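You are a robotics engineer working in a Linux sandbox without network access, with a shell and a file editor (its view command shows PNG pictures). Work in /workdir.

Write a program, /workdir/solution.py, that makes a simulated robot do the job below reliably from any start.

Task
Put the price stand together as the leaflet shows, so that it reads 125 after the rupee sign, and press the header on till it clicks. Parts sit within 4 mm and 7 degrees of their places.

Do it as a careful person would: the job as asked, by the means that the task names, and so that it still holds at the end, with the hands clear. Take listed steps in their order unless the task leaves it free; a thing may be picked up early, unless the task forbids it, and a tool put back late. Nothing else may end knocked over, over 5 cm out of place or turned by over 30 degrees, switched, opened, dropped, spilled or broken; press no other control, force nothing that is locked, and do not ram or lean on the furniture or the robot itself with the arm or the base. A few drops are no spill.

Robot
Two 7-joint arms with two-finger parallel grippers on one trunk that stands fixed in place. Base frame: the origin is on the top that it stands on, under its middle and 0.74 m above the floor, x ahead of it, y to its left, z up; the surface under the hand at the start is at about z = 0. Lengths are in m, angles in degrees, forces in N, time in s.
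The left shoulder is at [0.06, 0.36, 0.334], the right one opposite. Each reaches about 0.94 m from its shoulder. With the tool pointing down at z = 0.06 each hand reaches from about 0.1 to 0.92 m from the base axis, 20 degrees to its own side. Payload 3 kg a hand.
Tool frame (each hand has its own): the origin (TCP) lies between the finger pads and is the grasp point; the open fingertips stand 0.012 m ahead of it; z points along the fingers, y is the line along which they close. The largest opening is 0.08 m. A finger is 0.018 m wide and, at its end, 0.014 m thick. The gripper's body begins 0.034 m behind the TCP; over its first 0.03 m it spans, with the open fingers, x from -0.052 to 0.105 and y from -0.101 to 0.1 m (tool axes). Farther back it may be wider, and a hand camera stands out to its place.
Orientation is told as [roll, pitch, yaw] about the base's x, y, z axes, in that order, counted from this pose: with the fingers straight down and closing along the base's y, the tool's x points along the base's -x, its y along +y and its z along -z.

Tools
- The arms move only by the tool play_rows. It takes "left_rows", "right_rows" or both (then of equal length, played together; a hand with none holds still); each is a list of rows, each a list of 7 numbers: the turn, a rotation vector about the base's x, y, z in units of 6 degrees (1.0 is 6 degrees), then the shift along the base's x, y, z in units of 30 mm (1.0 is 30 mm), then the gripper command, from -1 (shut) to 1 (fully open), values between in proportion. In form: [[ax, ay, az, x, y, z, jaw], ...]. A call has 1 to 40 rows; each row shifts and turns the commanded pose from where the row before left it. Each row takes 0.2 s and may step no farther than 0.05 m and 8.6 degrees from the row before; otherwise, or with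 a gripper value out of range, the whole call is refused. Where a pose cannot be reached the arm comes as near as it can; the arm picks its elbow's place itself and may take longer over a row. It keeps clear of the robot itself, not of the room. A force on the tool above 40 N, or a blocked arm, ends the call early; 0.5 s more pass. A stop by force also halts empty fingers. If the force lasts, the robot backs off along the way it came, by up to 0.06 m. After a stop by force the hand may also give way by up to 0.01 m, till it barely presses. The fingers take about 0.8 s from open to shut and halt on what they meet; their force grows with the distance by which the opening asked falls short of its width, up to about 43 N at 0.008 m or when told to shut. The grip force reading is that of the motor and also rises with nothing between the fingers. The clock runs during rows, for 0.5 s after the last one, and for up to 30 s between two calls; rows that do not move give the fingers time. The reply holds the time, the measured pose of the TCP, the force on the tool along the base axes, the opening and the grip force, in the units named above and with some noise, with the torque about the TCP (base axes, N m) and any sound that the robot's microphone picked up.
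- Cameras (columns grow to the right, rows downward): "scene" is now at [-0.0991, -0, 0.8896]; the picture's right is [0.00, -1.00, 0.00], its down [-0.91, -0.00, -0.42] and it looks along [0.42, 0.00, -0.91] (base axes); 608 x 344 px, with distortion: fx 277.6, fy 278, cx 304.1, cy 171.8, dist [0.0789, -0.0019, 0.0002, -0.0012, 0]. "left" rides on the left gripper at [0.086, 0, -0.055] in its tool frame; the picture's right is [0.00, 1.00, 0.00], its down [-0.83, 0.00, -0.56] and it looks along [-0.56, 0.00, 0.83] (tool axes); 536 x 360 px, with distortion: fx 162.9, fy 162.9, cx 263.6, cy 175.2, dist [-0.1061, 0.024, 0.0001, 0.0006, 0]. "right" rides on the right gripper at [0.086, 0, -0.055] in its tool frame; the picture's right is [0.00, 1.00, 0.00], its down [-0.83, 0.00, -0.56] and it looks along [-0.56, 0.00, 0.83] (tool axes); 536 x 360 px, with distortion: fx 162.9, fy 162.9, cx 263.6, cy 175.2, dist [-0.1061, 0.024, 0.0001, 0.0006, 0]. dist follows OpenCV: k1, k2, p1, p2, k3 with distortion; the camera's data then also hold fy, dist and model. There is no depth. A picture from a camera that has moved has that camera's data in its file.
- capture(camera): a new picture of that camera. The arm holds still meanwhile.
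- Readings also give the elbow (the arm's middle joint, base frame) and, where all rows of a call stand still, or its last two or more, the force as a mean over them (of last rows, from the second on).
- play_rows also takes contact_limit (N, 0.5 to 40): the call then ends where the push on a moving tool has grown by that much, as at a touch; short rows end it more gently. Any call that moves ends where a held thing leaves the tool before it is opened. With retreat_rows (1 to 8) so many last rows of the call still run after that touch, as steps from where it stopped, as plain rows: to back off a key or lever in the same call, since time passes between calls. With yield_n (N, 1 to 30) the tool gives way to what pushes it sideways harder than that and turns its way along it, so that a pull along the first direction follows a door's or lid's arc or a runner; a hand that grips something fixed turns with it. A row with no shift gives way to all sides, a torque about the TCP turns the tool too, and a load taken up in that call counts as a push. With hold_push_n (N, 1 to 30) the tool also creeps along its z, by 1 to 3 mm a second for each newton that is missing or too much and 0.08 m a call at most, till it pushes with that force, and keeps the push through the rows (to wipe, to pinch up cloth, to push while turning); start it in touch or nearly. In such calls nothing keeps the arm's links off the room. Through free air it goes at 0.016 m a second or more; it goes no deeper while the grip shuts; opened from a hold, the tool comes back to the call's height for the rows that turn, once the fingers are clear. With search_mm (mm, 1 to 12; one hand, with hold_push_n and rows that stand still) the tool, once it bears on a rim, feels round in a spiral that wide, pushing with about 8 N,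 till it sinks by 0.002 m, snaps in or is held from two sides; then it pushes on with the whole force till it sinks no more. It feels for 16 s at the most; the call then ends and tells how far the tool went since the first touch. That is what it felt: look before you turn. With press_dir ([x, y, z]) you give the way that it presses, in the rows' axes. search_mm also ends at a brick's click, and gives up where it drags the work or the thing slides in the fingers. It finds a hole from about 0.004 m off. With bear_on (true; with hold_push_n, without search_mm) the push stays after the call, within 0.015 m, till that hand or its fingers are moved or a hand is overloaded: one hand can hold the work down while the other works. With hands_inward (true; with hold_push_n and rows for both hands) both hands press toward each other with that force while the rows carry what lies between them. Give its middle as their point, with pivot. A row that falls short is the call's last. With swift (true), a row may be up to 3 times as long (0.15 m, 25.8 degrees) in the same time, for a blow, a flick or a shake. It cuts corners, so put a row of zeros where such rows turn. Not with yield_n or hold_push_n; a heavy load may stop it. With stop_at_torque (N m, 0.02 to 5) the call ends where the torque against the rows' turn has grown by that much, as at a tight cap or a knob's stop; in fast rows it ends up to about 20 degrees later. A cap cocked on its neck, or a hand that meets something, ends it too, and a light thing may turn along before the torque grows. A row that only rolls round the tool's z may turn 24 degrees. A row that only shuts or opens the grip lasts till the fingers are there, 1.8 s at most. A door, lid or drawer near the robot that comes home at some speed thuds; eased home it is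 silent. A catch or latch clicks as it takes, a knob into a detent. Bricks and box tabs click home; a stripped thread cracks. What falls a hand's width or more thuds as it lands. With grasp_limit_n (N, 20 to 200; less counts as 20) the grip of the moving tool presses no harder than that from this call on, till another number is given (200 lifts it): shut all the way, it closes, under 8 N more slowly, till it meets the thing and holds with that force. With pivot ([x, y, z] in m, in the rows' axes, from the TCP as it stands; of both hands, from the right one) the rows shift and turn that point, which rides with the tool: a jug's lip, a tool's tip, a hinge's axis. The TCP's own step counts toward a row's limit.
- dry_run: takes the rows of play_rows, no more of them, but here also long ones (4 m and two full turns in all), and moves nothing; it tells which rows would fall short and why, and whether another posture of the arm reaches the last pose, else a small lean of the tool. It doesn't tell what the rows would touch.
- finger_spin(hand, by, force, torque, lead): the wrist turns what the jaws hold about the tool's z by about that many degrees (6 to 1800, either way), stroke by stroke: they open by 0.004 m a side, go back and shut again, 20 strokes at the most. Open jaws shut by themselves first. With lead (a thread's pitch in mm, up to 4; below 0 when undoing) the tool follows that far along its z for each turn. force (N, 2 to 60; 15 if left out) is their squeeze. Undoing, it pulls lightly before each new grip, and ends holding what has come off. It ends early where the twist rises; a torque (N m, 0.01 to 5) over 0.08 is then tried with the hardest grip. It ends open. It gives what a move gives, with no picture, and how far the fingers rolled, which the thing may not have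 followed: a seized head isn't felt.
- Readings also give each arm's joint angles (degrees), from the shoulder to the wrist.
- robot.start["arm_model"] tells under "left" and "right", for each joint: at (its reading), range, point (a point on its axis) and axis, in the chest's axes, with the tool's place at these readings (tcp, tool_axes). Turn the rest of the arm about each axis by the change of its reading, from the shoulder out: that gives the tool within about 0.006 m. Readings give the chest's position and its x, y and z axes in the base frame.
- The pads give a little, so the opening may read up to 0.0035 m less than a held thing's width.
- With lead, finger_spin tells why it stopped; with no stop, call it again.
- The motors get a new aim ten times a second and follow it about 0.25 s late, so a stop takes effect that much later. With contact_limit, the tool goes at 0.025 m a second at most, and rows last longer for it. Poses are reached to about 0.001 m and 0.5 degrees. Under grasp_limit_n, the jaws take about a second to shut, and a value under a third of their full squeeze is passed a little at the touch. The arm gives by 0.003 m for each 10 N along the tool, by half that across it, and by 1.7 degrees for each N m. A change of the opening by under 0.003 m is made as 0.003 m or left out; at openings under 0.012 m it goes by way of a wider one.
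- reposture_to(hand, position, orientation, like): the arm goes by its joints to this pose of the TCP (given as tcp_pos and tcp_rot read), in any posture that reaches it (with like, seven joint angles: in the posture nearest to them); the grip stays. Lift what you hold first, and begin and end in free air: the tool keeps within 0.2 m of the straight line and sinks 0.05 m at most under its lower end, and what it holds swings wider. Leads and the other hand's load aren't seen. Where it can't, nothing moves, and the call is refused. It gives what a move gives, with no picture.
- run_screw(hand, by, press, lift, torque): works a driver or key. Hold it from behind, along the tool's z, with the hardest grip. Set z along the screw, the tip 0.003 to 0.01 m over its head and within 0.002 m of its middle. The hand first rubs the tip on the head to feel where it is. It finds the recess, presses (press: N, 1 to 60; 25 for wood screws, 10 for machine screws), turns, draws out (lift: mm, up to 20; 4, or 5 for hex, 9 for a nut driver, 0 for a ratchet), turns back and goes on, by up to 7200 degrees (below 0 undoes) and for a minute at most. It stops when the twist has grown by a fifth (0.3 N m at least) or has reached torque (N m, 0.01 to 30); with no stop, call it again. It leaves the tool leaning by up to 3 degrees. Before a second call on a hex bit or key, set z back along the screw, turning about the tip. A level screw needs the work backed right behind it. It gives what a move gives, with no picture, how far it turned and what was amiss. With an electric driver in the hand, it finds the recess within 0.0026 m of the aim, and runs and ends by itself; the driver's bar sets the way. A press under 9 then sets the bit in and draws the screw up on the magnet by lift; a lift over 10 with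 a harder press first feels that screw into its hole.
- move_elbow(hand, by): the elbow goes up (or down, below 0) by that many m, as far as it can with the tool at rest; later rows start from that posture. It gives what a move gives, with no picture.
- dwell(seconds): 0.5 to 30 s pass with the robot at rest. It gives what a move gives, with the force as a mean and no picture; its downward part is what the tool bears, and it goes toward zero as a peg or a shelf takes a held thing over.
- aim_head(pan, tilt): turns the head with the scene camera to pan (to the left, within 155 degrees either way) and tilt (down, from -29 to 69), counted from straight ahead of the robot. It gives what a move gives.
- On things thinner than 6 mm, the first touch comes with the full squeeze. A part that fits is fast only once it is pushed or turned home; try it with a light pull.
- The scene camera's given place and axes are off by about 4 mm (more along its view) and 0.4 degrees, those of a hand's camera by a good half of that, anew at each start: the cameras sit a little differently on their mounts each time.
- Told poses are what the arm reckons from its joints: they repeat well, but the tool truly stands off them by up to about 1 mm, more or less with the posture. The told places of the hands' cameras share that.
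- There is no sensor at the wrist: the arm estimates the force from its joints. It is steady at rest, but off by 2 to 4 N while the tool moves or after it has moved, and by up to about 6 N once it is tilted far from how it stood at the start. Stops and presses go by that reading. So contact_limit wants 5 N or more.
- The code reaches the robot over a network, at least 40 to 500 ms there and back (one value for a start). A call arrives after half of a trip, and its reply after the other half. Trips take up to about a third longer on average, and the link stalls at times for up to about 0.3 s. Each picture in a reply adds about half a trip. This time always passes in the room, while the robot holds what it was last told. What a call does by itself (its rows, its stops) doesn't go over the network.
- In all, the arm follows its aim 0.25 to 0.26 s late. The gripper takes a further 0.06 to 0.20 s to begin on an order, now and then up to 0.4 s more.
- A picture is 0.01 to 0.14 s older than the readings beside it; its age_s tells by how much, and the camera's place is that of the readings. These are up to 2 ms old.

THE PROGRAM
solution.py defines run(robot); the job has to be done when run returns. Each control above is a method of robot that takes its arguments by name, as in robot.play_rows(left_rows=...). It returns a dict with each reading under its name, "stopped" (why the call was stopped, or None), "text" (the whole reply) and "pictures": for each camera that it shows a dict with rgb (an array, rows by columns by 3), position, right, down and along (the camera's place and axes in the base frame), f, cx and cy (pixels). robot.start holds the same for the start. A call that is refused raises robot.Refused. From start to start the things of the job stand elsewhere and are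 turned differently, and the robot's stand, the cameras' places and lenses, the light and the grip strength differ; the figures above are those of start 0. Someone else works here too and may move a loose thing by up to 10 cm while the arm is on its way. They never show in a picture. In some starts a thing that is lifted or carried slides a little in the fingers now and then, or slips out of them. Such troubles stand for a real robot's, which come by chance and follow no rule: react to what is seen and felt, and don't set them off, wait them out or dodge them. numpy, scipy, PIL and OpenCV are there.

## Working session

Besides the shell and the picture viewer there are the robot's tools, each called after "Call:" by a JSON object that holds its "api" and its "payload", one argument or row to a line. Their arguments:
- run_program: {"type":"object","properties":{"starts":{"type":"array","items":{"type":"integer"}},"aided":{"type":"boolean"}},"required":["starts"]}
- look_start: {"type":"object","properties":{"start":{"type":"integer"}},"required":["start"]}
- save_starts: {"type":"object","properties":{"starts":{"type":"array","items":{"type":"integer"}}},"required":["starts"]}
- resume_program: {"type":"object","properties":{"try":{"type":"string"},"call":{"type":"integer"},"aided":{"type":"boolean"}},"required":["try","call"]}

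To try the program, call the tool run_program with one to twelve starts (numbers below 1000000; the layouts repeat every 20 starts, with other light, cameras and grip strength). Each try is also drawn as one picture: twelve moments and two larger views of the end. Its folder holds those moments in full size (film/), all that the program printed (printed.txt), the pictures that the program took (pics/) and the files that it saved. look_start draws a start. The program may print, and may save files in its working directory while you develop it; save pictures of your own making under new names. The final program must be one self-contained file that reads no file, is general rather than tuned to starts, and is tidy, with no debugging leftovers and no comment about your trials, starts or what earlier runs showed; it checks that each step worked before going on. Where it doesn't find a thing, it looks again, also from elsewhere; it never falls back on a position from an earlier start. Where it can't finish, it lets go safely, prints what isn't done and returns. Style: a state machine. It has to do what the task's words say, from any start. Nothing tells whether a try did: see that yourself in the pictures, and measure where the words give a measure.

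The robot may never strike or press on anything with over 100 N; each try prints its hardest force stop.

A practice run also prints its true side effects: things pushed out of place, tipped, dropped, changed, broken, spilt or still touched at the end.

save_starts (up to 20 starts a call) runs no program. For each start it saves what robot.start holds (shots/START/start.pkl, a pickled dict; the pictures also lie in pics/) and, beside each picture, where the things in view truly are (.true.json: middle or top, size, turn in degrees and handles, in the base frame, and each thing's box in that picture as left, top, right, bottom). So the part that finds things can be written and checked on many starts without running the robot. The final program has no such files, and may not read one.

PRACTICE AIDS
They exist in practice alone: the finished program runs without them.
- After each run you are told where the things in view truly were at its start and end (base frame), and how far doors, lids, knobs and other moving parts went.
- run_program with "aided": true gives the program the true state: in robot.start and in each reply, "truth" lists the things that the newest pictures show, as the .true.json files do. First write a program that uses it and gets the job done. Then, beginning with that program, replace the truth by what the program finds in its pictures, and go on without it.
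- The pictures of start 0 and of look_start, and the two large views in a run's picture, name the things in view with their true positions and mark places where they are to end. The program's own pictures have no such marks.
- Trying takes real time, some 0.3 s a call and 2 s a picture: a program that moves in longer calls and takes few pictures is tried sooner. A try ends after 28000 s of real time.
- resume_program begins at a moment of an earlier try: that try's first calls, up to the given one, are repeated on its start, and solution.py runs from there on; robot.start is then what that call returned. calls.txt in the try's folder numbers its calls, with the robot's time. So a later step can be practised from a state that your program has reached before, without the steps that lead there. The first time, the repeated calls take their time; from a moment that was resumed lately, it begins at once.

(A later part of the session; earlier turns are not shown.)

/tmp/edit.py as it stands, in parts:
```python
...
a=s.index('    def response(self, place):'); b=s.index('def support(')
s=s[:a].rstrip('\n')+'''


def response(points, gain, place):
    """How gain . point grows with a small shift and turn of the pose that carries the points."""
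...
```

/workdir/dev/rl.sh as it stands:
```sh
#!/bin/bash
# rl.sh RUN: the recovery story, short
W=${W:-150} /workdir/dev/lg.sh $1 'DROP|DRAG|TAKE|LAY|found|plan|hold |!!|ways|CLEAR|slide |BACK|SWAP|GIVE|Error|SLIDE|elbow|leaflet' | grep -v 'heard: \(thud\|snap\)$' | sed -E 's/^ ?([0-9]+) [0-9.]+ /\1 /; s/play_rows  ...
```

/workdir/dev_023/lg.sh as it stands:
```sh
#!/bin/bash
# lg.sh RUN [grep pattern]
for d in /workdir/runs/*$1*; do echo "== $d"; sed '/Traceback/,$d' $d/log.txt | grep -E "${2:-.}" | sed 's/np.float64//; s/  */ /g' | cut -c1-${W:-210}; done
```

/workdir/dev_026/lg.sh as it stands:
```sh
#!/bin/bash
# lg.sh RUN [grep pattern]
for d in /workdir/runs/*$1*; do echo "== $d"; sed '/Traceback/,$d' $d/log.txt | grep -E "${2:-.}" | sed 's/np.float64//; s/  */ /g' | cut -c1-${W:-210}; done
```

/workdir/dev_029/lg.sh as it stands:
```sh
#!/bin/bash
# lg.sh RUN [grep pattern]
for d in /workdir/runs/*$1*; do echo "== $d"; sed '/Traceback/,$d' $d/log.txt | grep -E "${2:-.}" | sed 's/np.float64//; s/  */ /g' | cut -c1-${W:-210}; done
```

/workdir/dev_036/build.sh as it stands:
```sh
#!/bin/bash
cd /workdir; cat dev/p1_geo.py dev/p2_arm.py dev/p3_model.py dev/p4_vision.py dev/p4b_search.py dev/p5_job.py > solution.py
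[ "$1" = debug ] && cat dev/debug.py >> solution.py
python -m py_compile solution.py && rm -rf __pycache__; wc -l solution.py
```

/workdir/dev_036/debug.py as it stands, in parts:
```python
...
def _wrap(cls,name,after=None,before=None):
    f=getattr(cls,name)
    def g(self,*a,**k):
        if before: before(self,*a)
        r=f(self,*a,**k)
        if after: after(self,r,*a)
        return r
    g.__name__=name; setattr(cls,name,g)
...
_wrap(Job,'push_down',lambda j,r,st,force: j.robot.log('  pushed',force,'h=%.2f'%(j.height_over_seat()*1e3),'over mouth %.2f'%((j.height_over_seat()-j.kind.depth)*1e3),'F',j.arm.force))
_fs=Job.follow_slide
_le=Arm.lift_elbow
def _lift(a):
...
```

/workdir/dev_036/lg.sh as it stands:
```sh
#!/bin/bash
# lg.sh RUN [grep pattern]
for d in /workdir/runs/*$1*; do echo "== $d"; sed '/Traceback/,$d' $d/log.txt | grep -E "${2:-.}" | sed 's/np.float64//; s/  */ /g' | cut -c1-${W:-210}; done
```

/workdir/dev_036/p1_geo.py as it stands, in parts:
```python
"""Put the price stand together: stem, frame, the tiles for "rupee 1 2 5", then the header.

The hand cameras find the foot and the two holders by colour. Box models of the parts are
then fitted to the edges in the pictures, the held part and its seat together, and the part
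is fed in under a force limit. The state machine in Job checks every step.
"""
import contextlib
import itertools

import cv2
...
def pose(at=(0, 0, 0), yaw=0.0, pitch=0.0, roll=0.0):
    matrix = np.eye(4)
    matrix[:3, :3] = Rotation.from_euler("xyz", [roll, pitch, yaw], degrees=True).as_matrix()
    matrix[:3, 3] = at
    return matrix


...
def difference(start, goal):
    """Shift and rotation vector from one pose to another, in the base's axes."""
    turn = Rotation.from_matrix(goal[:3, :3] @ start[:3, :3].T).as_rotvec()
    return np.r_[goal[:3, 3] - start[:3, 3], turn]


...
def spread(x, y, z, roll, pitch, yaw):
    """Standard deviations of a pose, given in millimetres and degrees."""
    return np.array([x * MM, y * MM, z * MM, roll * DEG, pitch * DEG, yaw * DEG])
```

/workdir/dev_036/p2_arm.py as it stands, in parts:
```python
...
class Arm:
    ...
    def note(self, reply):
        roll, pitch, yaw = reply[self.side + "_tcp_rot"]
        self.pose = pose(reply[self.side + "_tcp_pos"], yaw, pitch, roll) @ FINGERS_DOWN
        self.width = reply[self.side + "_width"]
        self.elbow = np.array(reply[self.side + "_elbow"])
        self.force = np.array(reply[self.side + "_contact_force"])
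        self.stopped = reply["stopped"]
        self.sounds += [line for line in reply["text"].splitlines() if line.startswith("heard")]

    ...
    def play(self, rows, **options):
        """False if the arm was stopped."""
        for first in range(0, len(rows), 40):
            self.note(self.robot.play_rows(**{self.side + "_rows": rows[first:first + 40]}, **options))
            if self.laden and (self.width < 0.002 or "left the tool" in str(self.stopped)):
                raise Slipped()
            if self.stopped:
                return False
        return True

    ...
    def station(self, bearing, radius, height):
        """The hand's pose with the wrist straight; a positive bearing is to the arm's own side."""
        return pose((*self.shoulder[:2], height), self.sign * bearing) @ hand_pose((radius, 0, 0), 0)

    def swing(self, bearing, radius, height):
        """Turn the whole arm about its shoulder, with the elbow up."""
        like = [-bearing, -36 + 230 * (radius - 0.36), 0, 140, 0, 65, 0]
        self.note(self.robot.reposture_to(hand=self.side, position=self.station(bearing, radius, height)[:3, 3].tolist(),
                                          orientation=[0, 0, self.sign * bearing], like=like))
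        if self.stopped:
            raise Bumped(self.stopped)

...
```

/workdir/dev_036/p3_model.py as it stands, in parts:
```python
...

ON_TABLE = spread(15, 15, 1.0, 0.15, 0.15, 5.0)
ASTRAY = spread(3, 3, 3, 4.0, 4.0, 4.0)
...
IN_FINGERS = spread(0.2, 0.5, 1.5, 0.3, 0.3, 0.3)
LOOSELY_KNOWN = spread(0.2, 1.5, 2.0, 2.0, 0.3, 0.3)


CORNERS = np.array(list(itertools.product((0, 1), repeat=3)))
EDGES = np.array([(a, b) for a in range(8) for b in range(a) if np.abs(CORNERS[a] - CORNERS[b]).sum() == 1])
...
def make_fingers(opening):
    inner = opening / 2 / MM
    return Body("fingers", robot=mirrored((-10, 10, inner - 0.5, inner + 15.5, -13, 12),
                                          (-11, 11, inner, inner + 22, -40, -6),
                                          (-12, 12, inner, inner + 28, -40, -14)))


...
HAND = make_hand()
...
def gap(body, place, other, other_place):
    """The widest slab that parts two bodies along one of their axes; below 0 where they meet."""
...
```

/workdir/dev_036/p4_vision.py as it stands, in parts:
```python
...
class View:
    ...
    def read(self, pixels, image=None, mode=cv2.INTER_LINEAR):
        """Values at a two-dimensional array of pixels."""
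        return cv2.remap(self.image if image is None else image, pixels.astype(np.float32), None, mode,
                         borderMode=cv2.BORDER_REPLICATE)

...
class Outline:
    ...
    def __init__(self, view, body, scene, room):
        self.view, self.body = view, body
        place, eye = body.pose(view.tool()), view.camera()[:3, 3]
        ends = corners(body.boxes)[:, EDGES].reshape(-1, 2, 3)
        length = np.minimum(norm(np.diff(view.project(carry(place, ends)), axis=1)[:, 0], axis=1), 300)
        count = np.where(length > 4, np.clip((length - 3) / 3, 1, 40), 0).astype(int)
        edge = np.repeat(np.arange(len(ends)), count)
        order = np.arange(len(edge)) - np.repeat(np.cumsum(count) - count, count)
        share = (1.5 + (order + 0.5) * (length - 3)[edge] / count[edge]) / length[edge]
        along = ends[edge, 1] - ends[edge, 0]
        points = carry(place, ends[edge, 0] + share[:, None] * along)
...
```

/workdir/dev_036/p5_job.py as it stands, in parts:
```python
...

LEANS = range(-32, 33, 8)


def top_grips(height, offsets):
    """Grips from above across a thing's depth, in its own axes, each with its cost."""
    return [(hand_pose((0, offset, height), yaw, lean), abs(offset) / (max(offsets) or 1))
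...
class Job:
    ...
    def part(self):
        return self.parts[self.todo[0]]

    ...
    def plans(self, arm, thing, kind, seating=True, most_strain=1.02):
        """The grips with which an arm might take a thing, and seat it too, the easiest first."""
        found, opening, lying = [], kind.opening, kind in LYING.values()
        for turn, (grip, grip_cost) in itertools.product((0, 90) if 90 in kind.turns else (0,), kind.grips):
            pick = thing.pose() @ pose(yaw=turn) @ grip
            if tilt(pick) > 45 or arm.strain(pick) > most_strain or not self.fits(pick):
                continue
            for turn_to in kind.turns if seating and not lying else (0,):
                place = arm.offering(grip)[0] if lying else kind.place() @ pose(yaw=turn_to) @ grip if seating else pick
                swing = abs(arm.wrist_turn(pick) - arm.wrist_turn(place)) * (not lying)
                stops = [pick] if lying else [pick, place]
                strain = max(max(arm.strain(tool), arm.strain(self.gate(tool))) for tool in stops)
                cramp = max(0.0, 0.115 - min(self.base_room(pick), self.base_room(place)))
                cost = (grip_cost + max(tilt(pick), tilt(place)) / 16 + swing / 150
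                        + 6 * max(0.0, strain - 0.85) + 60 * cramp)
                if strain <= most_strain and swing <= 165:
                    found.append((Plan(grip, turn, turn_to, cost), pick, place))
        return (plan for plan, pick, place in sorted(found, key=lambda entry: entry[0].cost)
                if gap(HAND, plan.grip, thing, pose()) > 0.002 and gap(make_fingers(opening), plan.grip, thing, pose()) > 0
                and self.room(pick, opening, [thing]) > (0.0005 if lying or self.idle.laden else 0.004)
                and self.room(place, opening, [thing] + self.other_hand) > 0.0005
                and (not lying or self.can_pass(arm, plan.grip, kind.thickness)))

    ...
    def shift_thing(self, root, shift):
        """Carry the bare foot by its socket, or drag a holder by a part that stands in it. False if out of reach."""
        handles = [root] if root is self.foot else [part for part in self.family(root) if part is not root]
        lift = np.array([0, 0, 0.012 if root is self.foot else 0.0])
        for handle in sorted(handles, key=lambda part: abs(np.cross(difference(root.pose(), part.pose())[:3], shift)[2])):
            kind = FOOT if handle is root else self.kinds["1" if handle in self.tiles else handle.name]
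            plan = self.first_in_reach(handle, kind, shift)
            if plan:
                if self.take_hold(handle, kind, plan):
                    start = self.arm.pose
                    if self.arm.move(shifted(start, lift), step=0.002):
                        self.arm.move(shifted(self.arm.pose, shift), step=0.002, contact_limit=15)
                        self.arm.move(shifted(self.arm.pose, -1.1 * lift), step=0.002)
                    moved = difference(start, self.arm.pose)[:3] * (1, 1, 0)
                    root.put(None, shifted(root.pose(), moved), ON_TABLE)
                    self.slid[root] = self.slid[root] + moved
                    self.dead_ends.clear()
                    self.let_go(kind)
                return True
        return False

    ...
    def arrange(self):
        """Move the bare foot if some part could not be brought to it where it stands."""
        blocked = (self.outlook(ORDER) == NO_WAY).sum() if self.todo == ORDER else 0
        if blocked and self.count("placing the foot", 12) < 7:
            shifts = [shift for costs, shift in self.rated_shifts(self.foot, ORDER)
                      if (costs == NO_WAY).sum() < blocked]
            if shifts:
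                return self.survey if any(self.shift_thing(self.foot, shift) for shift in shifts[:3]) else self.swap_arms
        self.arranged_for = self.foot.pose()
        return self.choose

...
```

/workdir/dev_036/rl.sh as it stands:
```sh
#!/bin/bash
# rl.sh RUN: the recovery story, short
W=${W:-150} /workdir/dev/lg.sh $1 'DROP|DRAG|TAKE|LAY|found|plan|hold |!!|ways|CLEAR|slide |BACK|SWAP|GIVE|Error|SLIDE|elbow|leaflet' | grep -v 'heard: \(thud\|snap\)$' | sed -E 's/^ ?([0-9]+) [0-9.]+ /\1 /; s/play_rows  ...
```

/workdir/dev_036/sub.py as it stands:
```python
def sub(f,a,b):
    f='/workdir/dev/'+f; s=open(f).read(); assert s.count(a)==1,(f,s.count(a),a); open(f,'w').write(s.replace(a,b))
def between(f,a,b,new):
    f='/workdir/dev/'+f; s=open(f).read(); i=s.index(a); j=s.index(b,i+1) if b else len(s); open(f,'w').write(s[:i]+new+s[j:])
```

```bash
cd /workdir; cat > /tmp/e.py <<'EOF'
exec(open('/workdir/dev/sub.py').read())
between('p1_geo.py','"""Put the price','import contextlib','''"""Put the price stand together: stem, frame, the tiles for "rupee 1 2 5", then the header.

The hand cameras find the foot and the two holders by colour. Box models of the parts are
then fitted to the edges in the pictures, the held part and its seat together, and the part
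is fed in under a force limit. A part that slips out of the fingers is searched for; if it
lies on its side, one hand takes it up and holds it out, upright, to the other.
Job is the state machine: each state checks its step and returns the next state.
"""
''')
sub('p2_arm.py','''        self.force = np.array(reply[self.side + "_contact_force"])
''','')
sub('debug.py','''_fs=Job.follow_slide
''','''_wrap(Arm,'note',lambda a,r,reply: setattr(a,'force',np.array(reply[a.side+'_contact_force'])))
_fs=Job.follow_slide
''')
between('p2_arm.py','''        self.note(self.robot.reposture_to(''','''        if self.stopped:
            raise Bumped''','''        position, orientation = self.station(bearing, radius, height)[:3, 3].tolist(), [0, 0, self.sign * bearing]
        self.note(self.robot.reposture_to(hand=self.side, position=position, orientation=orientation, like=like))
''')
sub('p4_vision.py','''        self.view, self.body = view, body
''','''        self.view = view
''')
sub('p3_model.py','''LOOSELY_KNOWN = spread(0.2, 1.5, 2.0, 2.0, 0.3, 0.3)


''','''LOOSELY_KNOWN = spread(0.2, 1.5, 2.0, 2.0, 0.3, 0.3)

''')
sub('p3_model.py','''ON_TABLE = spread(''','''# How far a thing may lie from its seat, by what holds it.
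ON_TABLE = spread(''')
sub('p5_job.py','''no grip


LEANS = range(-32, 33, 8)
''','''no grip
LEANS = range(-32, 33, 8)
''')
sub('p5_job.py','''                if gap(HAND, plan.grip, thing, pose()) > 0.002 and gap(make_fingers(opening), plan.grip, thing, pose()) > 0
''','''                if gap(HAND, plan.grip, thing, pose()) > 0.002
                and gap(make_fingers(opening), plan.grip, thing, pose()) > 0
''')
sub('p5_job.py','''        for handle in sorted(handles, key=lambda part: abs(np.cross(difference(root.pose(), part.pose())[:3], shift)[2])):
''','''        handles.sort(key=lambda part: abs(np.cross(difference(root.pose(), part.pose())[:3], shift)[2]))
        for handle in handles:
''')
sub('p5_job.py','''            if shifts:
                return self.survey if any(self.shift_thing(self.foot, shift) for shift in shifts[:3]) else self.swap_arms
''','''            if shifts:
                moved = any(self.shift_thing(self.foot, shift) for shift in shifts[:3])
                return self.survey if moved else self.swap_arms
''')
EOF
python /tmp/e.py; awk 'length>120{print FILENAME": "FNR": "$0}' dev/p[1-5]*.py; dev/build.sh debug
```

```text
1962 solution.py
```

Call:
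{"api": "run_program", "payload": {
  "starts": [202,205,208,210,213,214,215,216,218,219,211,217],
  "aided": true
}}

```text
start 202: the program ran to its end; ended at 610 s after 425 calls; force stops 0; side effects: none; picture: runs/037_start202/film.png
truly, at the start (base frame, m): price stand foot middle [0.226, 0.0, 0.023], turned 168.0 degrees; square stem middle [0.164, 0.261, 0.049], turned -93.0 degrees; price frame middle [0.296, 0.255, 0.057], turned -93.0 degrees; rupee sign tile middle [0.178, -0.209, 0.043], turned -91.0 degrees; figure one tile middle [0.248, -0.273, 0.065], turned -91.0 degrees; figure two tile middle [0.249, -0.145, 0.065], turned -91.0 degrees; figure five tile middle [0.179, -0.145, 0.043], turned -91.0 degrees; offer header middle [0.222, 0.258, 0.053], turned -93.0 degrees; price stand leaflet middle [0.473, -0.008, 0.133], turned -94.0 degrees; figure three tile middle [0.248, -0.209, 0.065], turned -91.0 degrees; tile holder middle [0.213, -0.209, 0.02], turned -91.0 degrees; figure seven tile middle [0.178, -0.273, 0.043], turned -91.0 degrees
truly, at the end (base frame, m): price stand foot middle [0.262, 0.022, 0.023], turned 168.0 degrees; square stem middle [0.262, 0.022, 0.057], turned -102.0 degrees; price frame middle [0.262, 0.022, 0.118], turned -102.0 degrees; rupee sign tile middle [0.277, 0.092, 0.142], turned -102.0 degrees; figure one tile middle [0.268, 0.045, 0.142], turned -102.0 degrees; figure two tile middle [0.258, -0.003, 0.142], turned -102.0 degrees; figure five tile middle [0.248, -0.05, 0.142], turned -102.0 degrees; offer header middle [0.262, 0.022, 0.192], turned -102.0 degrees; figure three tile middle [0.248, -0.209, 0.065], turned -91.0 degrees; price stand leaflet middle [0.473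, -0.008, 0.133], turned -94.0 degrees; parts holder middle [0.273, 0.257, 0.017], turned -93.0 degrees; tile holder middle [0.213, -0.209, 0.02], turned -91.0 degrees; figure seven tile middle [0.178, -0.273, 0.043], turned -91.0 degrees
The stand reads: rupee 1 2 5

start 205: the program ran to its end; ended at 583 s after 364 calls; force stops 0; side effects: none; picture: runs/037_start205/film.png
truly, at the start (base frame, m): price stand foot middle [0.289, 0.059, 0.023], turned 36.0 degrees; square stem middle [0.217, 0.325, 0.049], turned -83.0 degrees; price frame middle [0.349, 0.34, 0.057], turned -83.0 degrees; rupee sign tile middle [0.23, -0.156, 0.043], turned -94.0 degrees; figure one tile middle [0.296, -0.225, 0.065], turned -94.0 degrees; figure two tile middle [0.304, -0.097, 0.065], turned -94.0 degrees; figure five tile middle [0.234, -0.092, 0.043], turned -94.0 degrees; offer header middle [0.275, 0.332, 0.053], turned -83.0 degrees; price stand leaflet middle [0.531, 0.049, 0.133], turned -91.0 degrees; figure three tile middle [0.3, -0.161, 0.065], turned -94.0 degrees; tile holder middle [0.265, -0.158, 0.02], turned -94.0 degrees; figure seven tile middle [0.226, -0.22, 0.043], turned -94.0 degrees; parts holder middle [0.285, 0.333, 0.017], turned -83.0 degrees
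truly, at the end (base frame, m): price stand foot middle [0.289, 0.059, 0.023], turned 36.0 degrees; square stem middle [0.289, 0.059, 0.057], turned -144.0 degrees; price frame middle [0.289, 0.06, 0.118], turned -144.0 degrees; rupee sign tile middle [0.347, 0.102, 0.142], turned -144.0 degrees; figure one tile middle [0.308, 0.073, 0.142], turned -144.0 degrees; figure two tile middle [0.27, 0.044, 0.142], turned -144.0 degrees; figure five tile middle [0.231, 0.017, 0.142], turned -144.0 degrees; offer header middle [0.289, 0.059, 0.192], turned -144.0 degrees; parts holder middle [0.285, 0.333, 0.017], turned -83.0 degrees; price stand leaflet middle [0.531, 0.049, 0.133], turned -91.0 degrees; figure three tile middle [0.3, -0.161, 0.065], turned -94.0 degrees; tile holder middle [0.265, -0.158, 0.02], turned -94.0 degrees; figure seven tile middle [0.226, -0.22, 0.043], turned -94.0 degrees
The stand reads: rupee 1 2 5

start 208: the program ran to its end; ended at 482 s after 363 calls; force stops 0; side effects: none; picture: runs/037_start208/film.png
truly, at the start (base frame, m): price stand foot middle [0.303, -0.032, 0.023], turned 158.0 degrees; square stem middle [0.263, 0.234, 0.049], turned -77.0 degrees; price frame middle [0.392, 0.265, 0.057], turned -77.0 degrees; rupee sign tile middle [0.291, -0.259, 0.043], turned -83.0 degrees; figure one tile middle [0.368, -0.314, 0.065], turned -83.0 degrees; figure two tile middle [0.353, -0.187, 0.065], turned -83.0 degrees; figure five tile middle [0.283, -0.196, 0.043], turned -83.0 degrees; offer header middle [0.32, 0.248, 0.053], turned -77.0 degrees; figure three tile middle [0.36, -0.251, 0.065], turned -83.0 degrees; price stand leaflet middle [0.566, -0.057, 0.133], turned -90.0 degrees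; tile holder middle [0.326, -0.255, 0.02], turned -83.0 degrees; figure seven tile middle [0.299, -0.323, 0.043], turned -83.0 degrees
truly, at the end (base frame, m): price stand foot middle [0.31, 0.018, 0.023], turned 158.0 degrees; square stem middle [0.31, 0.018, 0.057], turned -112.0 degrees; price frame middle [0.31, 0.018, 0.118], turned -112.0 degrees; rupee sign tile middle [0.337, 0.085, 0.142], turned -112.0 degrees; figure one tile middle [0.319, 0.041, 0.142], turned -112.0 degrees; figure two tile middle [0.301, -0.004, 0.142], turned -112.0 degrees; figure five tile middle [0.282, -0.049, 0.142], turned -112.0 degrees; offer header middle [0.31, 0.018, 0.192], turned -112.0 degrees; parts holder middle [0.329, 0.25, 0.017], turned -77.0 degrees; price stand leaflet middle [0.566, -0.057, 0.133], turned -90.0 degrees; figure three tile middle [0.36, -0.251, 0.065], turned -83.0 degrees; tile holder middle [0.326, -0.255, 0.02], turned -83.0 degrees; figure seven tile middle [0.299, -0.323, 0.043], turned -83.0 degrees
The stand reads: rupee 1 2 5

start 210: the program ran to its end; ended at 513 s after 362 calls; force stops 0; side effects: none; picture: runs/037_start210/film.png
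truly, at the start (base frame, m): price stand foot middle [0.361, 0.108, 0.023], turned -120.0 degrees; square stem middle [0.266, 0.417, 0.049], turned -102.0 degrees; price frame middle [0.396, 0.389, 0.057], turned -102.0 degrees; rupee sign tile middle [0.29, -0.106, 0.043], turned -92.0 degrees; figure one tile middle [0.358, -0.172, 0.065], turned -92.0 degrees; figure two tile middle [0.361, -0.044, 0.065], turned -92.0 degrees; figure five tile middle [0.291, -0.042, 0.043], turned -92.0 degrees; offer header middle [0.323, 0.405, 0.053], turned -102.0 degrees; price stand leaflet middle [0.58, 0.2, 0.133], turned -86.0 degrees; figure three tile middle [0.36, -0.108, 0.065], turned -92.0 degrees; parts holder middle [0.332, 0.403, 0.017], turned -102.0 degrees; tile holder middle [0.325, -0.107, 0.02], turned -92.0 degrees; figure seven tile middle [0.288, -0.17, 0.043], turned -92.0 degrees
truly, at the end (base frame, m): price stand foot middle [0.359, 0.109, 0.023], turned -119.0 degrees; square stem middle [0.359, 0.109, 0.057], turned -119.0 degrees; price frame middle [0.359, 0.109, 0.118], turned -119.0 degrees; rupee sign tile middle [0.395, 0.171, 0.142], turned -119.0 degrees; figure one tile middle [0.371, 0.13, 0.142], turned -119.0 degrees; figure two tile middle [0.348, 0.088, 0.142], turned -119.0 degrees; figure five tile middle [0.324, 0.046, 0.142], turned -119.0 degrees; offer header middle [0.359, 0.109, 0.192], turned -119.0 degrees; figure three tile middle [0.36, -0.108, 0.065], turned -92.0 degrees; price stand leaflet middle [0.58, 0.2, 0.133], turned -86.0 degrees; parts holder middle [0.333, 0.366, 0.017], turned -102.0 degrees; tile holder middle [0.325, -0.107, 0.02], turned -92.0 degrees; figure seven tile middle [0.288, -0.17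, 0.043], turned -92.0 degrees
The stand reads: rupee 1 2 5

start 213: the program ran to its end; ended at 1271 s after 684 calls; force stops 0; side effects: none; picture: runs/037_start213/film.png
truly, at the start (base frame, m): price stand foot middle [0.327, -0.042, 0.023], turned -137.0 degrees; square stem middle [0.266, 0.216, 0.049], turned -100.0 degrees; price frame middle [0.396, 0.193, 0.057], turned -100.0 degrees; rupee sign tile middle [0.275, -0.259, 0.043], turned -94.0 degrees; figure one tile middle [0.34, -0.328, 0.065], turned -94.0 degrees; figure two tile middle [0.349, -0.2, 0.065], turned -94.0 degrees; figure five tile middle [0.279, -0.195, 0.043], turned -94.0 degrees; offer header middle [0.323, 0.206, 0.053], turned -100.0 degrees; price stand leaflet middle [0.587, 0.043, 0.133], turned -95.0 degrees; figure three tile middle [0.344, -0.264, 0.065], turned -94.0 degrees; tile holder middle [0.31, -0.262, 0.02], turned -94.0 degrees; figure seven tile middle [0.27, -0.323, 0.043], turned -94.0 degrees; parts holder middle [0.333, 0.204, 0.017], turned -100.0 degrees
truly, at the end (base frame, m): price stand foot middle [0.302, -0.028, 0.023], turned -138.0 degrees; square stem middle [0.302, -0.028, 0.057], turned -138.0 degrees; price frame middle [0.303, -0.028, 0.118], turned -138.0 degrees; rupee sign tile middle [0.357, 0.021, 0.142], turned -138.0 degrees; figure one tile middle [0.32, -0.012, 0.142], turned -138.0 degrees; figure two tile middle [0.285, -0.044, 0.142], turned -138.0 degrees; figure five tile middle [0.249, -0.076, 0.142], turned -138.0 degrees; offer header middle [0.303, -0.028, 0.192], turned -138.0 degrees; parts holder middle [0.306, 0.195, 0.017], turned -106.0 degrees; figure three tile middle [0.345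, -0.264, 0.065], turned -94.0 degrees; price stand leaflet middle [0.588, 0.043, 0.133], turned -95.0 degrees; tile holder middle [0.31, -0.262, 0.02], turned -94.0 degrees; figure seven tile middle [0.27, -0.323, 0.043], turned -94.0 degrees
The stand reads: rupee 1 2 5

start 214: the program ran to its end; ended at 734 s after 435 calls; force stops 0; side effects: none; picture: runs/037_start214/film.png
truly, at the start (base frame, m): price stand foot middle [0.295, 0.051, 0.023], turned -2.0 degrees; square stem middle [0.216, 0.295, 0.049], turned -87.0 degrees; price frame middle [0.349, 0.302, 0.057], turned -87.0 degrees; rupee sign tile middle [0.235, -0.159, 0.043], turned -96.0 degrees; figure one tile middle [0.298, -0.23, 0.065], turned -96.0 degrees; figure two tile middle [0.312, -0.103, 0.065], turned -96.0 degrees; figure five tile middle [0.243, -0.095, 0.043], turned -96.0 degrees; offer header middle [0.274, 0.298, 0.053], turned -87.0 degrees; price stand leaflet middle [0.526, 0.114, 0.133], turned -93.0 degrees; parts holder middle [0.284, 0.298, 0.017], turned -87.0 degrees; figure three tile middle [0.305, -0.167, 0.065], turned -96.0 degrees; tile holder middle [0.27, -0.163, 0.02], turned -96.0 degrees
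truly, at the end (base frame, m): price stand foot middle [0.295, 0.051, 0.023], turned -2.0 degrees; square stem middle [0.295, 0.05, 0.057], turned -92.0 degrees; price frame middle [0.295, 0.051, 0.118], turned -92.0 degrees; rupee sign tile middle [0.299, 0.123, 0.142], turned -92.0 degrees; figure one tile middle [0.297, 0.075, 0.142], turned -92.0 degrees; figure two tile middle [0.295, 0.027, 0.142], turned -92.0 degrees; figure five tile middle [0.293, -0.022, 0.142], turned -93.0 degrees; offer header middle [0.295, 0.051, 0.192], turned -93.0 degrees; figure three tile middle [0.305, -0.167, 0.065], turned -96.0 degrees; price stand leaflet middle [0.526, 0.114, 0.133], turned -93.0 degrees; tile holder middle [0.27, -0.163, 0.02], turned -96.0 degrees; figure seven tile middle [0.228, -0.223, 0.043], turned -96.0 degrees; parts holder middle [0.284, 0.299, 0.017], turned -87.0 degrees
The stand reads: rupee 1 2 5

start 215: the program ran to its end; ended at 624 s after 459 calls; force stops 0; side effects: none; picture: runs/037_start215/film.png
truly, at the start (base frame, m): price stand foot middle [0.198, 0.027, 0.023], turned -49.0 degrees; square stem middle [0.159, 0.28, 0.049], turned -96.0 degrees; price frame middle [0.291, 0.266, 0.057], turned -96.0 degrees; rupee sign tile middle [0.182, -0.207, 0.043], turned -88.0 degrees; figure one tile middle [0.253, -0.269, 0.065], turned -88.0 degrees; figure two tile middle [0.25, -0.141, 0.065], turned -88.0 degrees; figure five tile middle [0.18, -0.143, 0.043], turned -88.0 degrees; offer header middle [0.216, 0.274, 0.053], turned -96.0 degrees; price stand leaflet middle [0.485, 0.057, 0.133], turned -97.0 degrees; figure three tile middle [0.252, -0.205, 0.065], turned -88.0 degrees; tile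 holder middle [0.217, -0.206, 0.02], turned -88.0 degrees; figure seven tile middle [0.183, -0.271, 0.043], turned -88.0 degrees
truly, at the end (base frame, m): price stand foot middle [0.198, 0.027, 0.023], turned -49.0 degrees; square stem middle [0.198, 0.026, 0.057], turned -139.0 degrees; price frame middle [0.198, 0.027, 0.118], turned -139.0 degrees; rupee sign tile middle [0.253, 0.074, 0.142], turned -140.0 degrees; figure one tile middle [0.217, 0.043, 0.142], turned -139.0 degrees; figure two tile middle [0.18, 0.011, 0.142], turned -139.0 degrees; figure five tile middle [0.143, -0.021, 0.142], turned -140.0 degrees; offer header middle [0.198, 0.027, 0.192], turned -139.0 degrees; parts holder middle [0.266, 0.272, 0.017], turned -96.0 degrees; figure three tile middle [0.252, -0.205, 0.065], turned -88.0 degrees; price stand leaflet middle [0.485, 0.057, 0.133], turned -97.0 degrees; tile holder middle [0.217, -0.206, 0.02], turned -88.0 degrees; figure seven tile middle [0.183, -0.271, 0.043], turned -88.0 degrees
The stand reads: rupee 1 2 5

start 216: the program ran to its end; ended at 516 s after 364 calls; force stops 0; side effects: none; picture: runs/037_start216/film.png
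truly, at the start (base frame, m): price stand foot middle [0.309, -0.032, 0.023], turned -120.0 degrees; square stem middle [0.261, 0.215, 0.049], turned -75.0 degrees; price frame middle [0.39, 0.249, 0.057], turned -75.0 degrees; rupee sign tile middle [0.293, -0.261, 0.043], turned -89.0 degrees; figure one tile middle [0.364, -0.323, 0.065], turned -89.0 degrees; figure two tile middle [0.361, -0.195, 0.065], turned -89.0 degrees; figure five tile middle [0.291, -0.197, 0.043], turned -89.0 degrees; offer header middle [0.318, 0.23, 0.053], turned -75.0 degrees; price stand leaflet middle [0.563, -0.04, 0.133], turned -91.0 degrees; figure three tile middle [0.363, -0.259, 0.065], turned -89.0 degrees; figure seven tile middle [0.294, -0.325, 0.043], turned -89.0 degrees; tile holder middle [0.328, -0.26, 0.02], turned -89.0 degrees; parts holder middle [0.327, 0.232, 0.017], turned -75.0 degrees
truly, at the end (base frame, m): price stand foot middle [0.28, -0.032, 0.023], turned -120.0 degrees; square stem middle [0.28, -0.032, 0.057], turned -120.0 degrees; price frame middle [0.28, -0.032, 0.118], turned -120.0 degrees; rupee sign tile middle [0.316, 0.031, 0.142], turned -120.0 degrees; figure one tile middle [0.292, -0.011, 0.142], turned -120.0 degrees; figure two tile middle [0.267, -0.053, 0.142], turned -120.0 degrees; figure five tile middle [0.243, -0.094, 0.142], turned -120.0 degrees; offer header middle [0.28, -0.032, 0.192], turned -120.0 degrees; figure three tile middle [0.362, -0.259, 0.065], turned -89.0 degrees; parts holder middle [0.326, 0.232, 0.017], turned -75.0 degrees; price stand leaflet middle [0.563, -0.04, 0.133], turned -91.0 degrees; tile holder middle [0.327, -0.26, 0.02], turned -89.0 degrees; figure seven tile middle [0.294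, -0.325, 0.043], turned -89.0 degrees
The stand reads: rupee 1 2 5

start 218: the program ran to its end; ended at 546 s after 385 calls; force stops 0; side effects: none; picture: runs/037_start218/film.png
truly, at the start (base frame, m): price stand foot middle [0.163, -0.038, 0.023], turned 76.0 degrees; square stem middle [0.162, 0.231, 0.049], turned -88.0 degrees; price frame middle [0.295, 0.236, 0.057], turned -88.0 degrees; rupee sign tile middle [0.177, -0.258, 0.043], turned -95.0 degrees; figure one tile middle [0.241, -0.328, 0.065], turned -95.0 degrees; figure two tile middle [0.252, -0.201, 0.065], turned -95.0 degrees; figure five tile middle [0.183, -0.195, 0.043], turned -95.0 degrees; offer header middle [0.22, 0.233, 0.053], turned -88.0 degrees; price stand leaflet middle [0.431, -0.125, 0.133], turned -91.0 degrees; figure three tile middle [0.247, -0.265, 0.065], turned -95.0 degrees; parts holder middle [0.23, 0.234, 0.017], turned -88.0 degrees; figure seven tile middle [0.171, -0.322, 0.043], turned -95.0 degrees; tile holder middle [0.212, -0.262, 0.02], turned -95.0 degrees
truly, at the end (base frame, m): price stand foot middle [0.163, -0.038, 0.023], turned 76.0 degrees; square stem middle [0.163, -0.038, 0.057], turned -104.0 degrees; price frame middle [0.164, -0.038, 0.118], turned -104.0 degrees; rupee sign tile middle [0.182, 0.033, 0.142], turned -104.0 degrees; figure one tile middle [0.17, -0.015, 0.142], turned -104.0 degrees; figure two tile middle [0.158, -0.061, 0.142], turned -104.0 degrees; figure five tile middle [0.146, -0.108, 0.142], turned -105.0 degrees; offer header middle [0.164, -0.038, 0.192], turned -104.0 degrees; figure three tile middle [0.282, -0.254, 0.065], turned -95.0 degrees; price stand leaflet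 middle [0.431, -0.125, 0.133], turned -91.0 degrees; tile holder middle [0.247, -0.25, 0.02], turned -96.0 degrees; figure seven tile middle [0.204, -0.309, 0.043], turned -96.0 degrees; parts holder middle [0.23, 0.234, 0.017], turned -88.0 degrees
The stand reads: rupee 1 2 5

start 219: the program ran to its end; ended at 608 s after 438 calls; force stops 0; side effects: none; picture: runs/037_start219/film.png
truly, at the start (base frame, m): price stand foot middle [0.215, 0.057, 0.023], turned 80.0 degrees; square stem middle [0.208, 0.264, 0.049], turned -85.0 degrees; price frame middle [0.34, 0.275, 0.057], turned -85.0 degrees; rupee sign tile middle [0.234, -0.213, 0.043], turned -91.0 degrees; figure one tile middle [0.303, -0.279, 0.065], turned -91.0 degrees; figure two tile middle [0.305, -0.151, 0.065], turned -91.0 degrees; figure five tile middle [0.235, -0.149, 0.043], turned -91.0 degrees; offer header middle [0.266, 0.269, 0.053], turned -85.0 degrees; price stand leaflet middle [0.514, 0.102, 0.133], turned -85.0 degrees; figure three tile middle [0.304, -0.215, 0.065], turned -91.0 degrees; tile holder middle [0.269, -0.214, 0.02], turned -91.0 degrees; figure seven tile middle [0.233, -0.277, 0.043], turned -91.0 degrees; parts holder middle [0.276, 0.27, 0.017], turned -85.0 degrees
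truly, at the end (base frame, m): price stand foot middle [0.195, 0.019, 0.023], turned 80.0 degrees; square stem middle [0.195, 0.019, 0.057], turned -101.0 degrees; price frame middle [0.195, 0.019, 0.118], turned -101.0 degrees; rupee sign tile middle [0.208, 0.09, 0.142], turned -101.0 degrees; figure one tile middle [0.199, 0.042, 0.142], turned -101.0 degrees; figure two tile middle [0.191, -0.005, 0.142], turned -101.0 degrees; figure five tile middle [0.181, -0.053, 0.142], turned -101.0 degrees; offer header middle [0.195, 0.019, 0.192], turned -101.0 degrees; figure three tile middle [0.304, -0.215, 0.065], turned -91.0 degrees; tile holder middle [0.269, -0.214, 0.02], turned -91.0 degrees; parts holder middle [0.275, 0.27, 0.017], turned -85.0 degrees; figure seven tile middle [0.232, -0.277, 0.043], turned -91.0 degrees; price stand leaflet middle [0.514, 0.102, 0.133], turned -85.0 degrees
The stand reads: rupee 1 2 5

start 211: the program ran to its end; ended at 468 s after 355 calls; force stops 0; side effects: none; picture: runs/037_start211/film.png
truly, at the start (base frame, m): price stand foot middle [0.246, 0.025, 0.023], turned -51.0 degrees; square stem middle [0.209, 0.252, 0.049], turned -75.0 degrees; price frame middle [0.338, 0.286, 0.057], turned -75.0 degrees; rupee sign tile middle [0.218, -0.207, 0.043], turned -101.0 degrees; figure one tile middle [0.274, -0.284, 0.065], turned -101.0 degrees; figure two tile middle [0.299, -0.158, 0.065], turned -101.0 degrees; figure five tile middle [0.231, -0.145, 0.043], turned -101.0 degrees; offer header middle [0.266, 0.267, 0.053], turned -75.0 degrees; price stand leaflet middle [0.536, 0.003, 0.133], turned -93.0 degrees; figure three tile middle [0.287, -0.221, 0.065], turned -101.0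 degrees; parts holder middle [0.275, 0.27, 0.017], turned -75.0 degrees; tile holder middle [0.252, -0.214, 0.02], turned -101.0 degrees; figure seven tile middle [0.206, -0.27, 0.043], turned -101.0 degrees
truly, at the end (base frame, m): price stand foot middle [0.246, 0.025, 0.023], turned -51.0 degrees; square stem middle [0.246, 0.025, 0.057], turned -51.0 degrees; price frame middle [0.246, 0.025, 0.118], turned -141.0 degrees; rupee sign tile middle [0.303, 0.07, 0.142], turned -141.0 degrees; figure one tile middle [0.265, 0.04, 0.142], turned -141.0 degrees; figure two tile middle [0.227, 0.01, 0.142], turned -141.0 degrees; figure five tile middle [0.189, -0.02, 0.142], turned -140.0 degrees; offer header middle [0.246, 0.025, 0.192], turned -142.0 degrees; parts holder middle [0.274, 0.269, 0.017], turned -76.0 degrees; figure three tile middle [0.287, -0.221, 0.065], turned -101.0 degrees; price stand leaflet middle [0.536, 0.003, 0.133], turned -93.0 degrees; tile holder middle [0.252, -0.214, 0.02], turned -101.0 degrees; figure seven tile middle [0.206, -0.27, 0.043], turned -101.0 degrees
The stand reads: rupee 1 2 5

start 217: the program ran to its end; ended at 434 s after 345 calls; force stops 0; side effects: none; picture: runs/037_start217/film.png
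truly, at the start (base frame, m): price stand foot middle [0.286, 0.063, 0.023], turned -165.0 degrees; square stem middle [0.26, 0.31, 0.049], turned -95.0 degrees; price frame middle [0.393, 0.298, 0.057], turned -95.0 degrees; rupee sign tile middle [0.264, -0.159, 0.043], turned -98.0 degrees; figure one tile middle [0.324, -0.232, 0.065], turned -98.0 degrees; figure two tile middle [0.342, -0.105, 0.065], turned -98.0 degrees; figure five tile middle [0.273, -0.096, 0.043], turned -98.0 degrees; offer header middle [0.318, 0.305, 0.053], turned -95.0 degrees; figure three tile middle [0.333, -0.169, 0.065], turned -98.0 degrees; price stand leaflet middle [0.583, 0.134, 0.133], turned -98.0 degrees; tile holder middle [0.298, -0.164, 0.02], turned -98.0 degrees; figure seven tile middle [0.255, -0.222, 0.043], turned -98.0 degrees; parts holder middle [0.328, 0.304, 0.017], turned -95.0 degrees
truly, at the end (base frame, m): price stand foot middle [0.286, 0.063, 0.023], turned -165.0 degrees; square stem middle [0.286, 0.063, 0.057], turned -75.0 degrees; price frame middle [0.286, 0.063, 0.118], turned -75.0 degrees; rupee sign tile middle [0.268, 0.133, 0.142], turned -75.0 degrees; figure one tile middle [0.281, 0.086, 0.142], turned -75.0 degrees; figure two tile middle [0.293, 0.04, 0.142], turned -75.0 degrees; figure five tile middle [0.305, -0.006, 0.142], turned -76.0 degrees; offer header middle [0.286, 0.063, 0.192], turned -76.0 degrees; figure three tile middle [0.333, -0.169, 0.065], turned -98.0 degrees; tile holder middle [0.298, -0.164, 0.02], turned -98.0 degrees; figure seven tile middle [0.255, -0.222, 0.043], turned -98.0 degrees; parts holder middle [0.328, 0.304, 0.017], turned -95.0 degrees; price stand leaflet middle [0.583, 0.134,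 0.133], turned -98.0 degrees
The stand reads: rupee 1 2 5
```

```bash
cd /workdir; dev/rl.sh 037 2>&1 | grep -v "plan . [a-z0-9]* c[0-9.]* *0\. *-\?[0-9]*\. [5-7][0-9]\." | grep -v "SWAP\|heard: snap\|search_mm\|SLIDE\|elbow" | cut -c1-170 | head -90; for d in runs/037_*; do echo -n "$(grep -c 'heard: snap' $d/log.txt)/$(grep -c ' INSERT' $d/log.txt) "; done
```

```text
== /workdir/runs/037_start202
21 plan l foot c0.0  0. 0. 38. y-90 l0 0>0
31 hold True -0.3 0. -0.1 -0. -0. -0.  w34.0
36 slide foot 36. 21. 0. True 36. 21. 0.
74 plan r stem None
92 slide parts holder 42. 0. 0. True 41. 0. 0.
== /workdir/runs/037_start205
== /workdir/runs/037_start208
21 plan l foot c0.0  0. 0. 38. y-90 l0 0>0
27 hold False  -7.4 -49.3 34.8 -0.1 0. 0.4 w60.0
27 slide foot  0. 42. 0. True 0. 0. 0.
== /workdir/runs/037_start210
41 plan r stem None
61 slide parts holder  -0. -42. 0. True  -0. -42. 0.
== /workdir/runs/037_start211
== /workdir/runs/037_start213
21 plan l foot c0.0  0. 0. 38. y-90 l0 0>0
30 hold True -0.3 0.7 0.3 -0.1 -0.1 -0.1 w34.0
35 slide foot -25. 14. 0. True -25. 14. 0.
112 !! {} STOP heard: thud | stopped in row 6 (right hand): the held thing left the tool; the commanded pose is now the measured one
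132 leaflet (array(-3., 3., 0.), -1)
132 found q0.95 451.5 191.1 20.6 tilt 80 up0 truth (0.451, 0.191, 0.021, 81)
132 DRAG frame r 
132 ways 4, -13, 9, 10, -4, -26, -2, -13
163 leaflet (array( 2., 8., -0.), -3)
163 found q0.80 457.4 179.9 20.3 tilt 81 up0 truth (0.457, 0.179, 0.02, 82)
163 DRAG frame r 
163 ways 4, -13, 9, 10, -2, -13, -4, -26
193 leaflet (array(2., 3., 0.), -1)
193 found q0.81 463. 168.8 19.3 tilt 85 up0 truth (0.462, 0.168, 0.019, 85)
193 DRAG frame r 
193 ways -2, -13, 2, 13, -4, -26, -9, -10
224 leaflet (array( 1., 8., -0.), -3)
224 found q0.87 461.5 156.2 18.5 tilt 87 up0 truth (0.46, 0.156, 0.019, 87)
224 DRAG frame r 
226 ways -32, -38, -25, -9, 8, 49, 4, 26
257 leaflet (array(-4., 3., 0.), -1)
257 found q0.93 434.1 118.4 18.8 tilt 86 up0 truth (0.433, 0.118, 0.019, 87)
257 DRAG frame r 
263 ways -34, -36, -25, -7, -19, 18, -13, 3
294 leaflet (array(-3., 3., 0.), -1)
294 found q0.86 410.7 82.5 18.9 tilt 84 up0 truth (0.41, 0.082, 0.019, 86)
295 plan r frame c4.0 18. -0. 8. y180 l66 0>0
295 TAKE_UP frame r 
305 hold True  0.6 -1.1 -5. 0.2 -0.3 -0.  w29.8
312 TAKE_OVER frame l 
324 hold True -0.4 -0.1 0.2 -0.1 -0. 0.  w14.0
== /workdir/runs/037_start214
39 !! {} right: row 2 (row 2: meet the other arm; short by 0.01 m an
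41 !! {} right: row 1 (row 1: meet the other arm; short by 0.033 m a
44 !! {contact_limit: 8} right: row 1 (row 1: meet the other arm; 
45 !! {contact_limit: 6} right: row 1 (row 1: meet the other arm; 
46 !! {contact_limit: 6} right: row 1 (row 1: meet the other arm; 
47 !! {contact_limit: 6} right: row 1 (row 1: meet the other arm; 
48 !! {contact_limit: 6} right: row 1 (row 1: meet the other arm; 
49 !! {contact_limit: 6} right: row 1 (row 1: meet the other arm; 
50 !! {contact_limit: 6} right: row 1 (row 1: meet the other arm; 
51 !! {contact_limit: 6} right: row 1 (row 1: meet the other arm; 
52 !! {contact_limit: 6} right: row 1 (row 1: meet the other arm; 
53 !! {contact_limit: 6} right: row 1 (row 1: meet the other arm; 
54 !! {contact_limit: 6} right: row 1 (row 1: meet the other arm; 
55 !! {contact_limit: 6} right: row 1 (row 1: meet the other arm; 
56 !! {contact_limit: 6} right: row 1 (row 1: meet the other arm; 
57 !! {contact_limit: 6} right: row 1 (row 1: meet the other arm; 
58 !! {contact_limit: 6} right: row 1 (row 1: meet the other arm;
59 !! {contact_limit: 6} right: row 1 (row 1: meet the other arm;
60 !! {contact_limit: 6} right: row 1 (row 1: meet the other arm;
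61 !! {contact_limit: 6} right: row 1 (row 1: meet the other arm;
62 !! {contact_limit: 6} right: row 1 (row 1: meet the other arm;
63 !! {contact_limit: 6} right: row 1 (row 1: meet the other arm;
64 !! {contact_limit: 6} right: row 1 (row 1: meet the other arm;
65 !! {contact_limit: 6} right: row 1 (row 1: meet the other arm;
66 !! {contact_limit: 6} right: row 1 (row 1: meet the other arm;
67 !! {contact_limit: 6} right: row 1 (row 1: meet the other arm;
68 !! {contact_limit: 6} right: row 1 (row 1: meet the other arm;
84 !! {} right: row 2 (row 2: meet the other arm; short by 0.011 m 
86 !! {} right: row 1 (row 1: meet the other arm; short by 0.032 m 
89 !! {contact_limit: 8} right: row 1 (row 1: meet the other arm;
90 !! {contact_limit: 6} right: row 1 (row 1: meet the other arm;
91 !! {contact_limit: 6} right: row 1 (row 1: meet the other arm;
94 !! {contact_limit: 6} right: row 1 (row 1: meet the other arm;
95 !! {contact_limit: 6} right: row 1 (row 1: meet the other arm;
98 !! {contact_limit: 6} right: row 1 (row 1: meet the other arm;
99 !! {contact_limit: 6} right: row 1 (row 1: meet the other arm;
102 !! {contact_limit: 6} right: row 1 (row 1: meet the other arm;
103 !! {contact_limit: 6} right: row 1 (row 1: meet the other arm;
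106 !! {contact_limit: 6} right: row 1 (row 1: meet the other arm;
107 !! {contact_limit: 6} right: row 1 (row 1: meet the other arm;
110 !! {contact_limit: 6} right: row 1 (row 1: meet the other arm;
111 !! {contact_limit: 6} right: row 1 (row 1: meet the other arm;
1/10 1/8 1/9 1/8 1/8 1/15 1/7 1/12 1/8 1/7 1/7 1/11 
```

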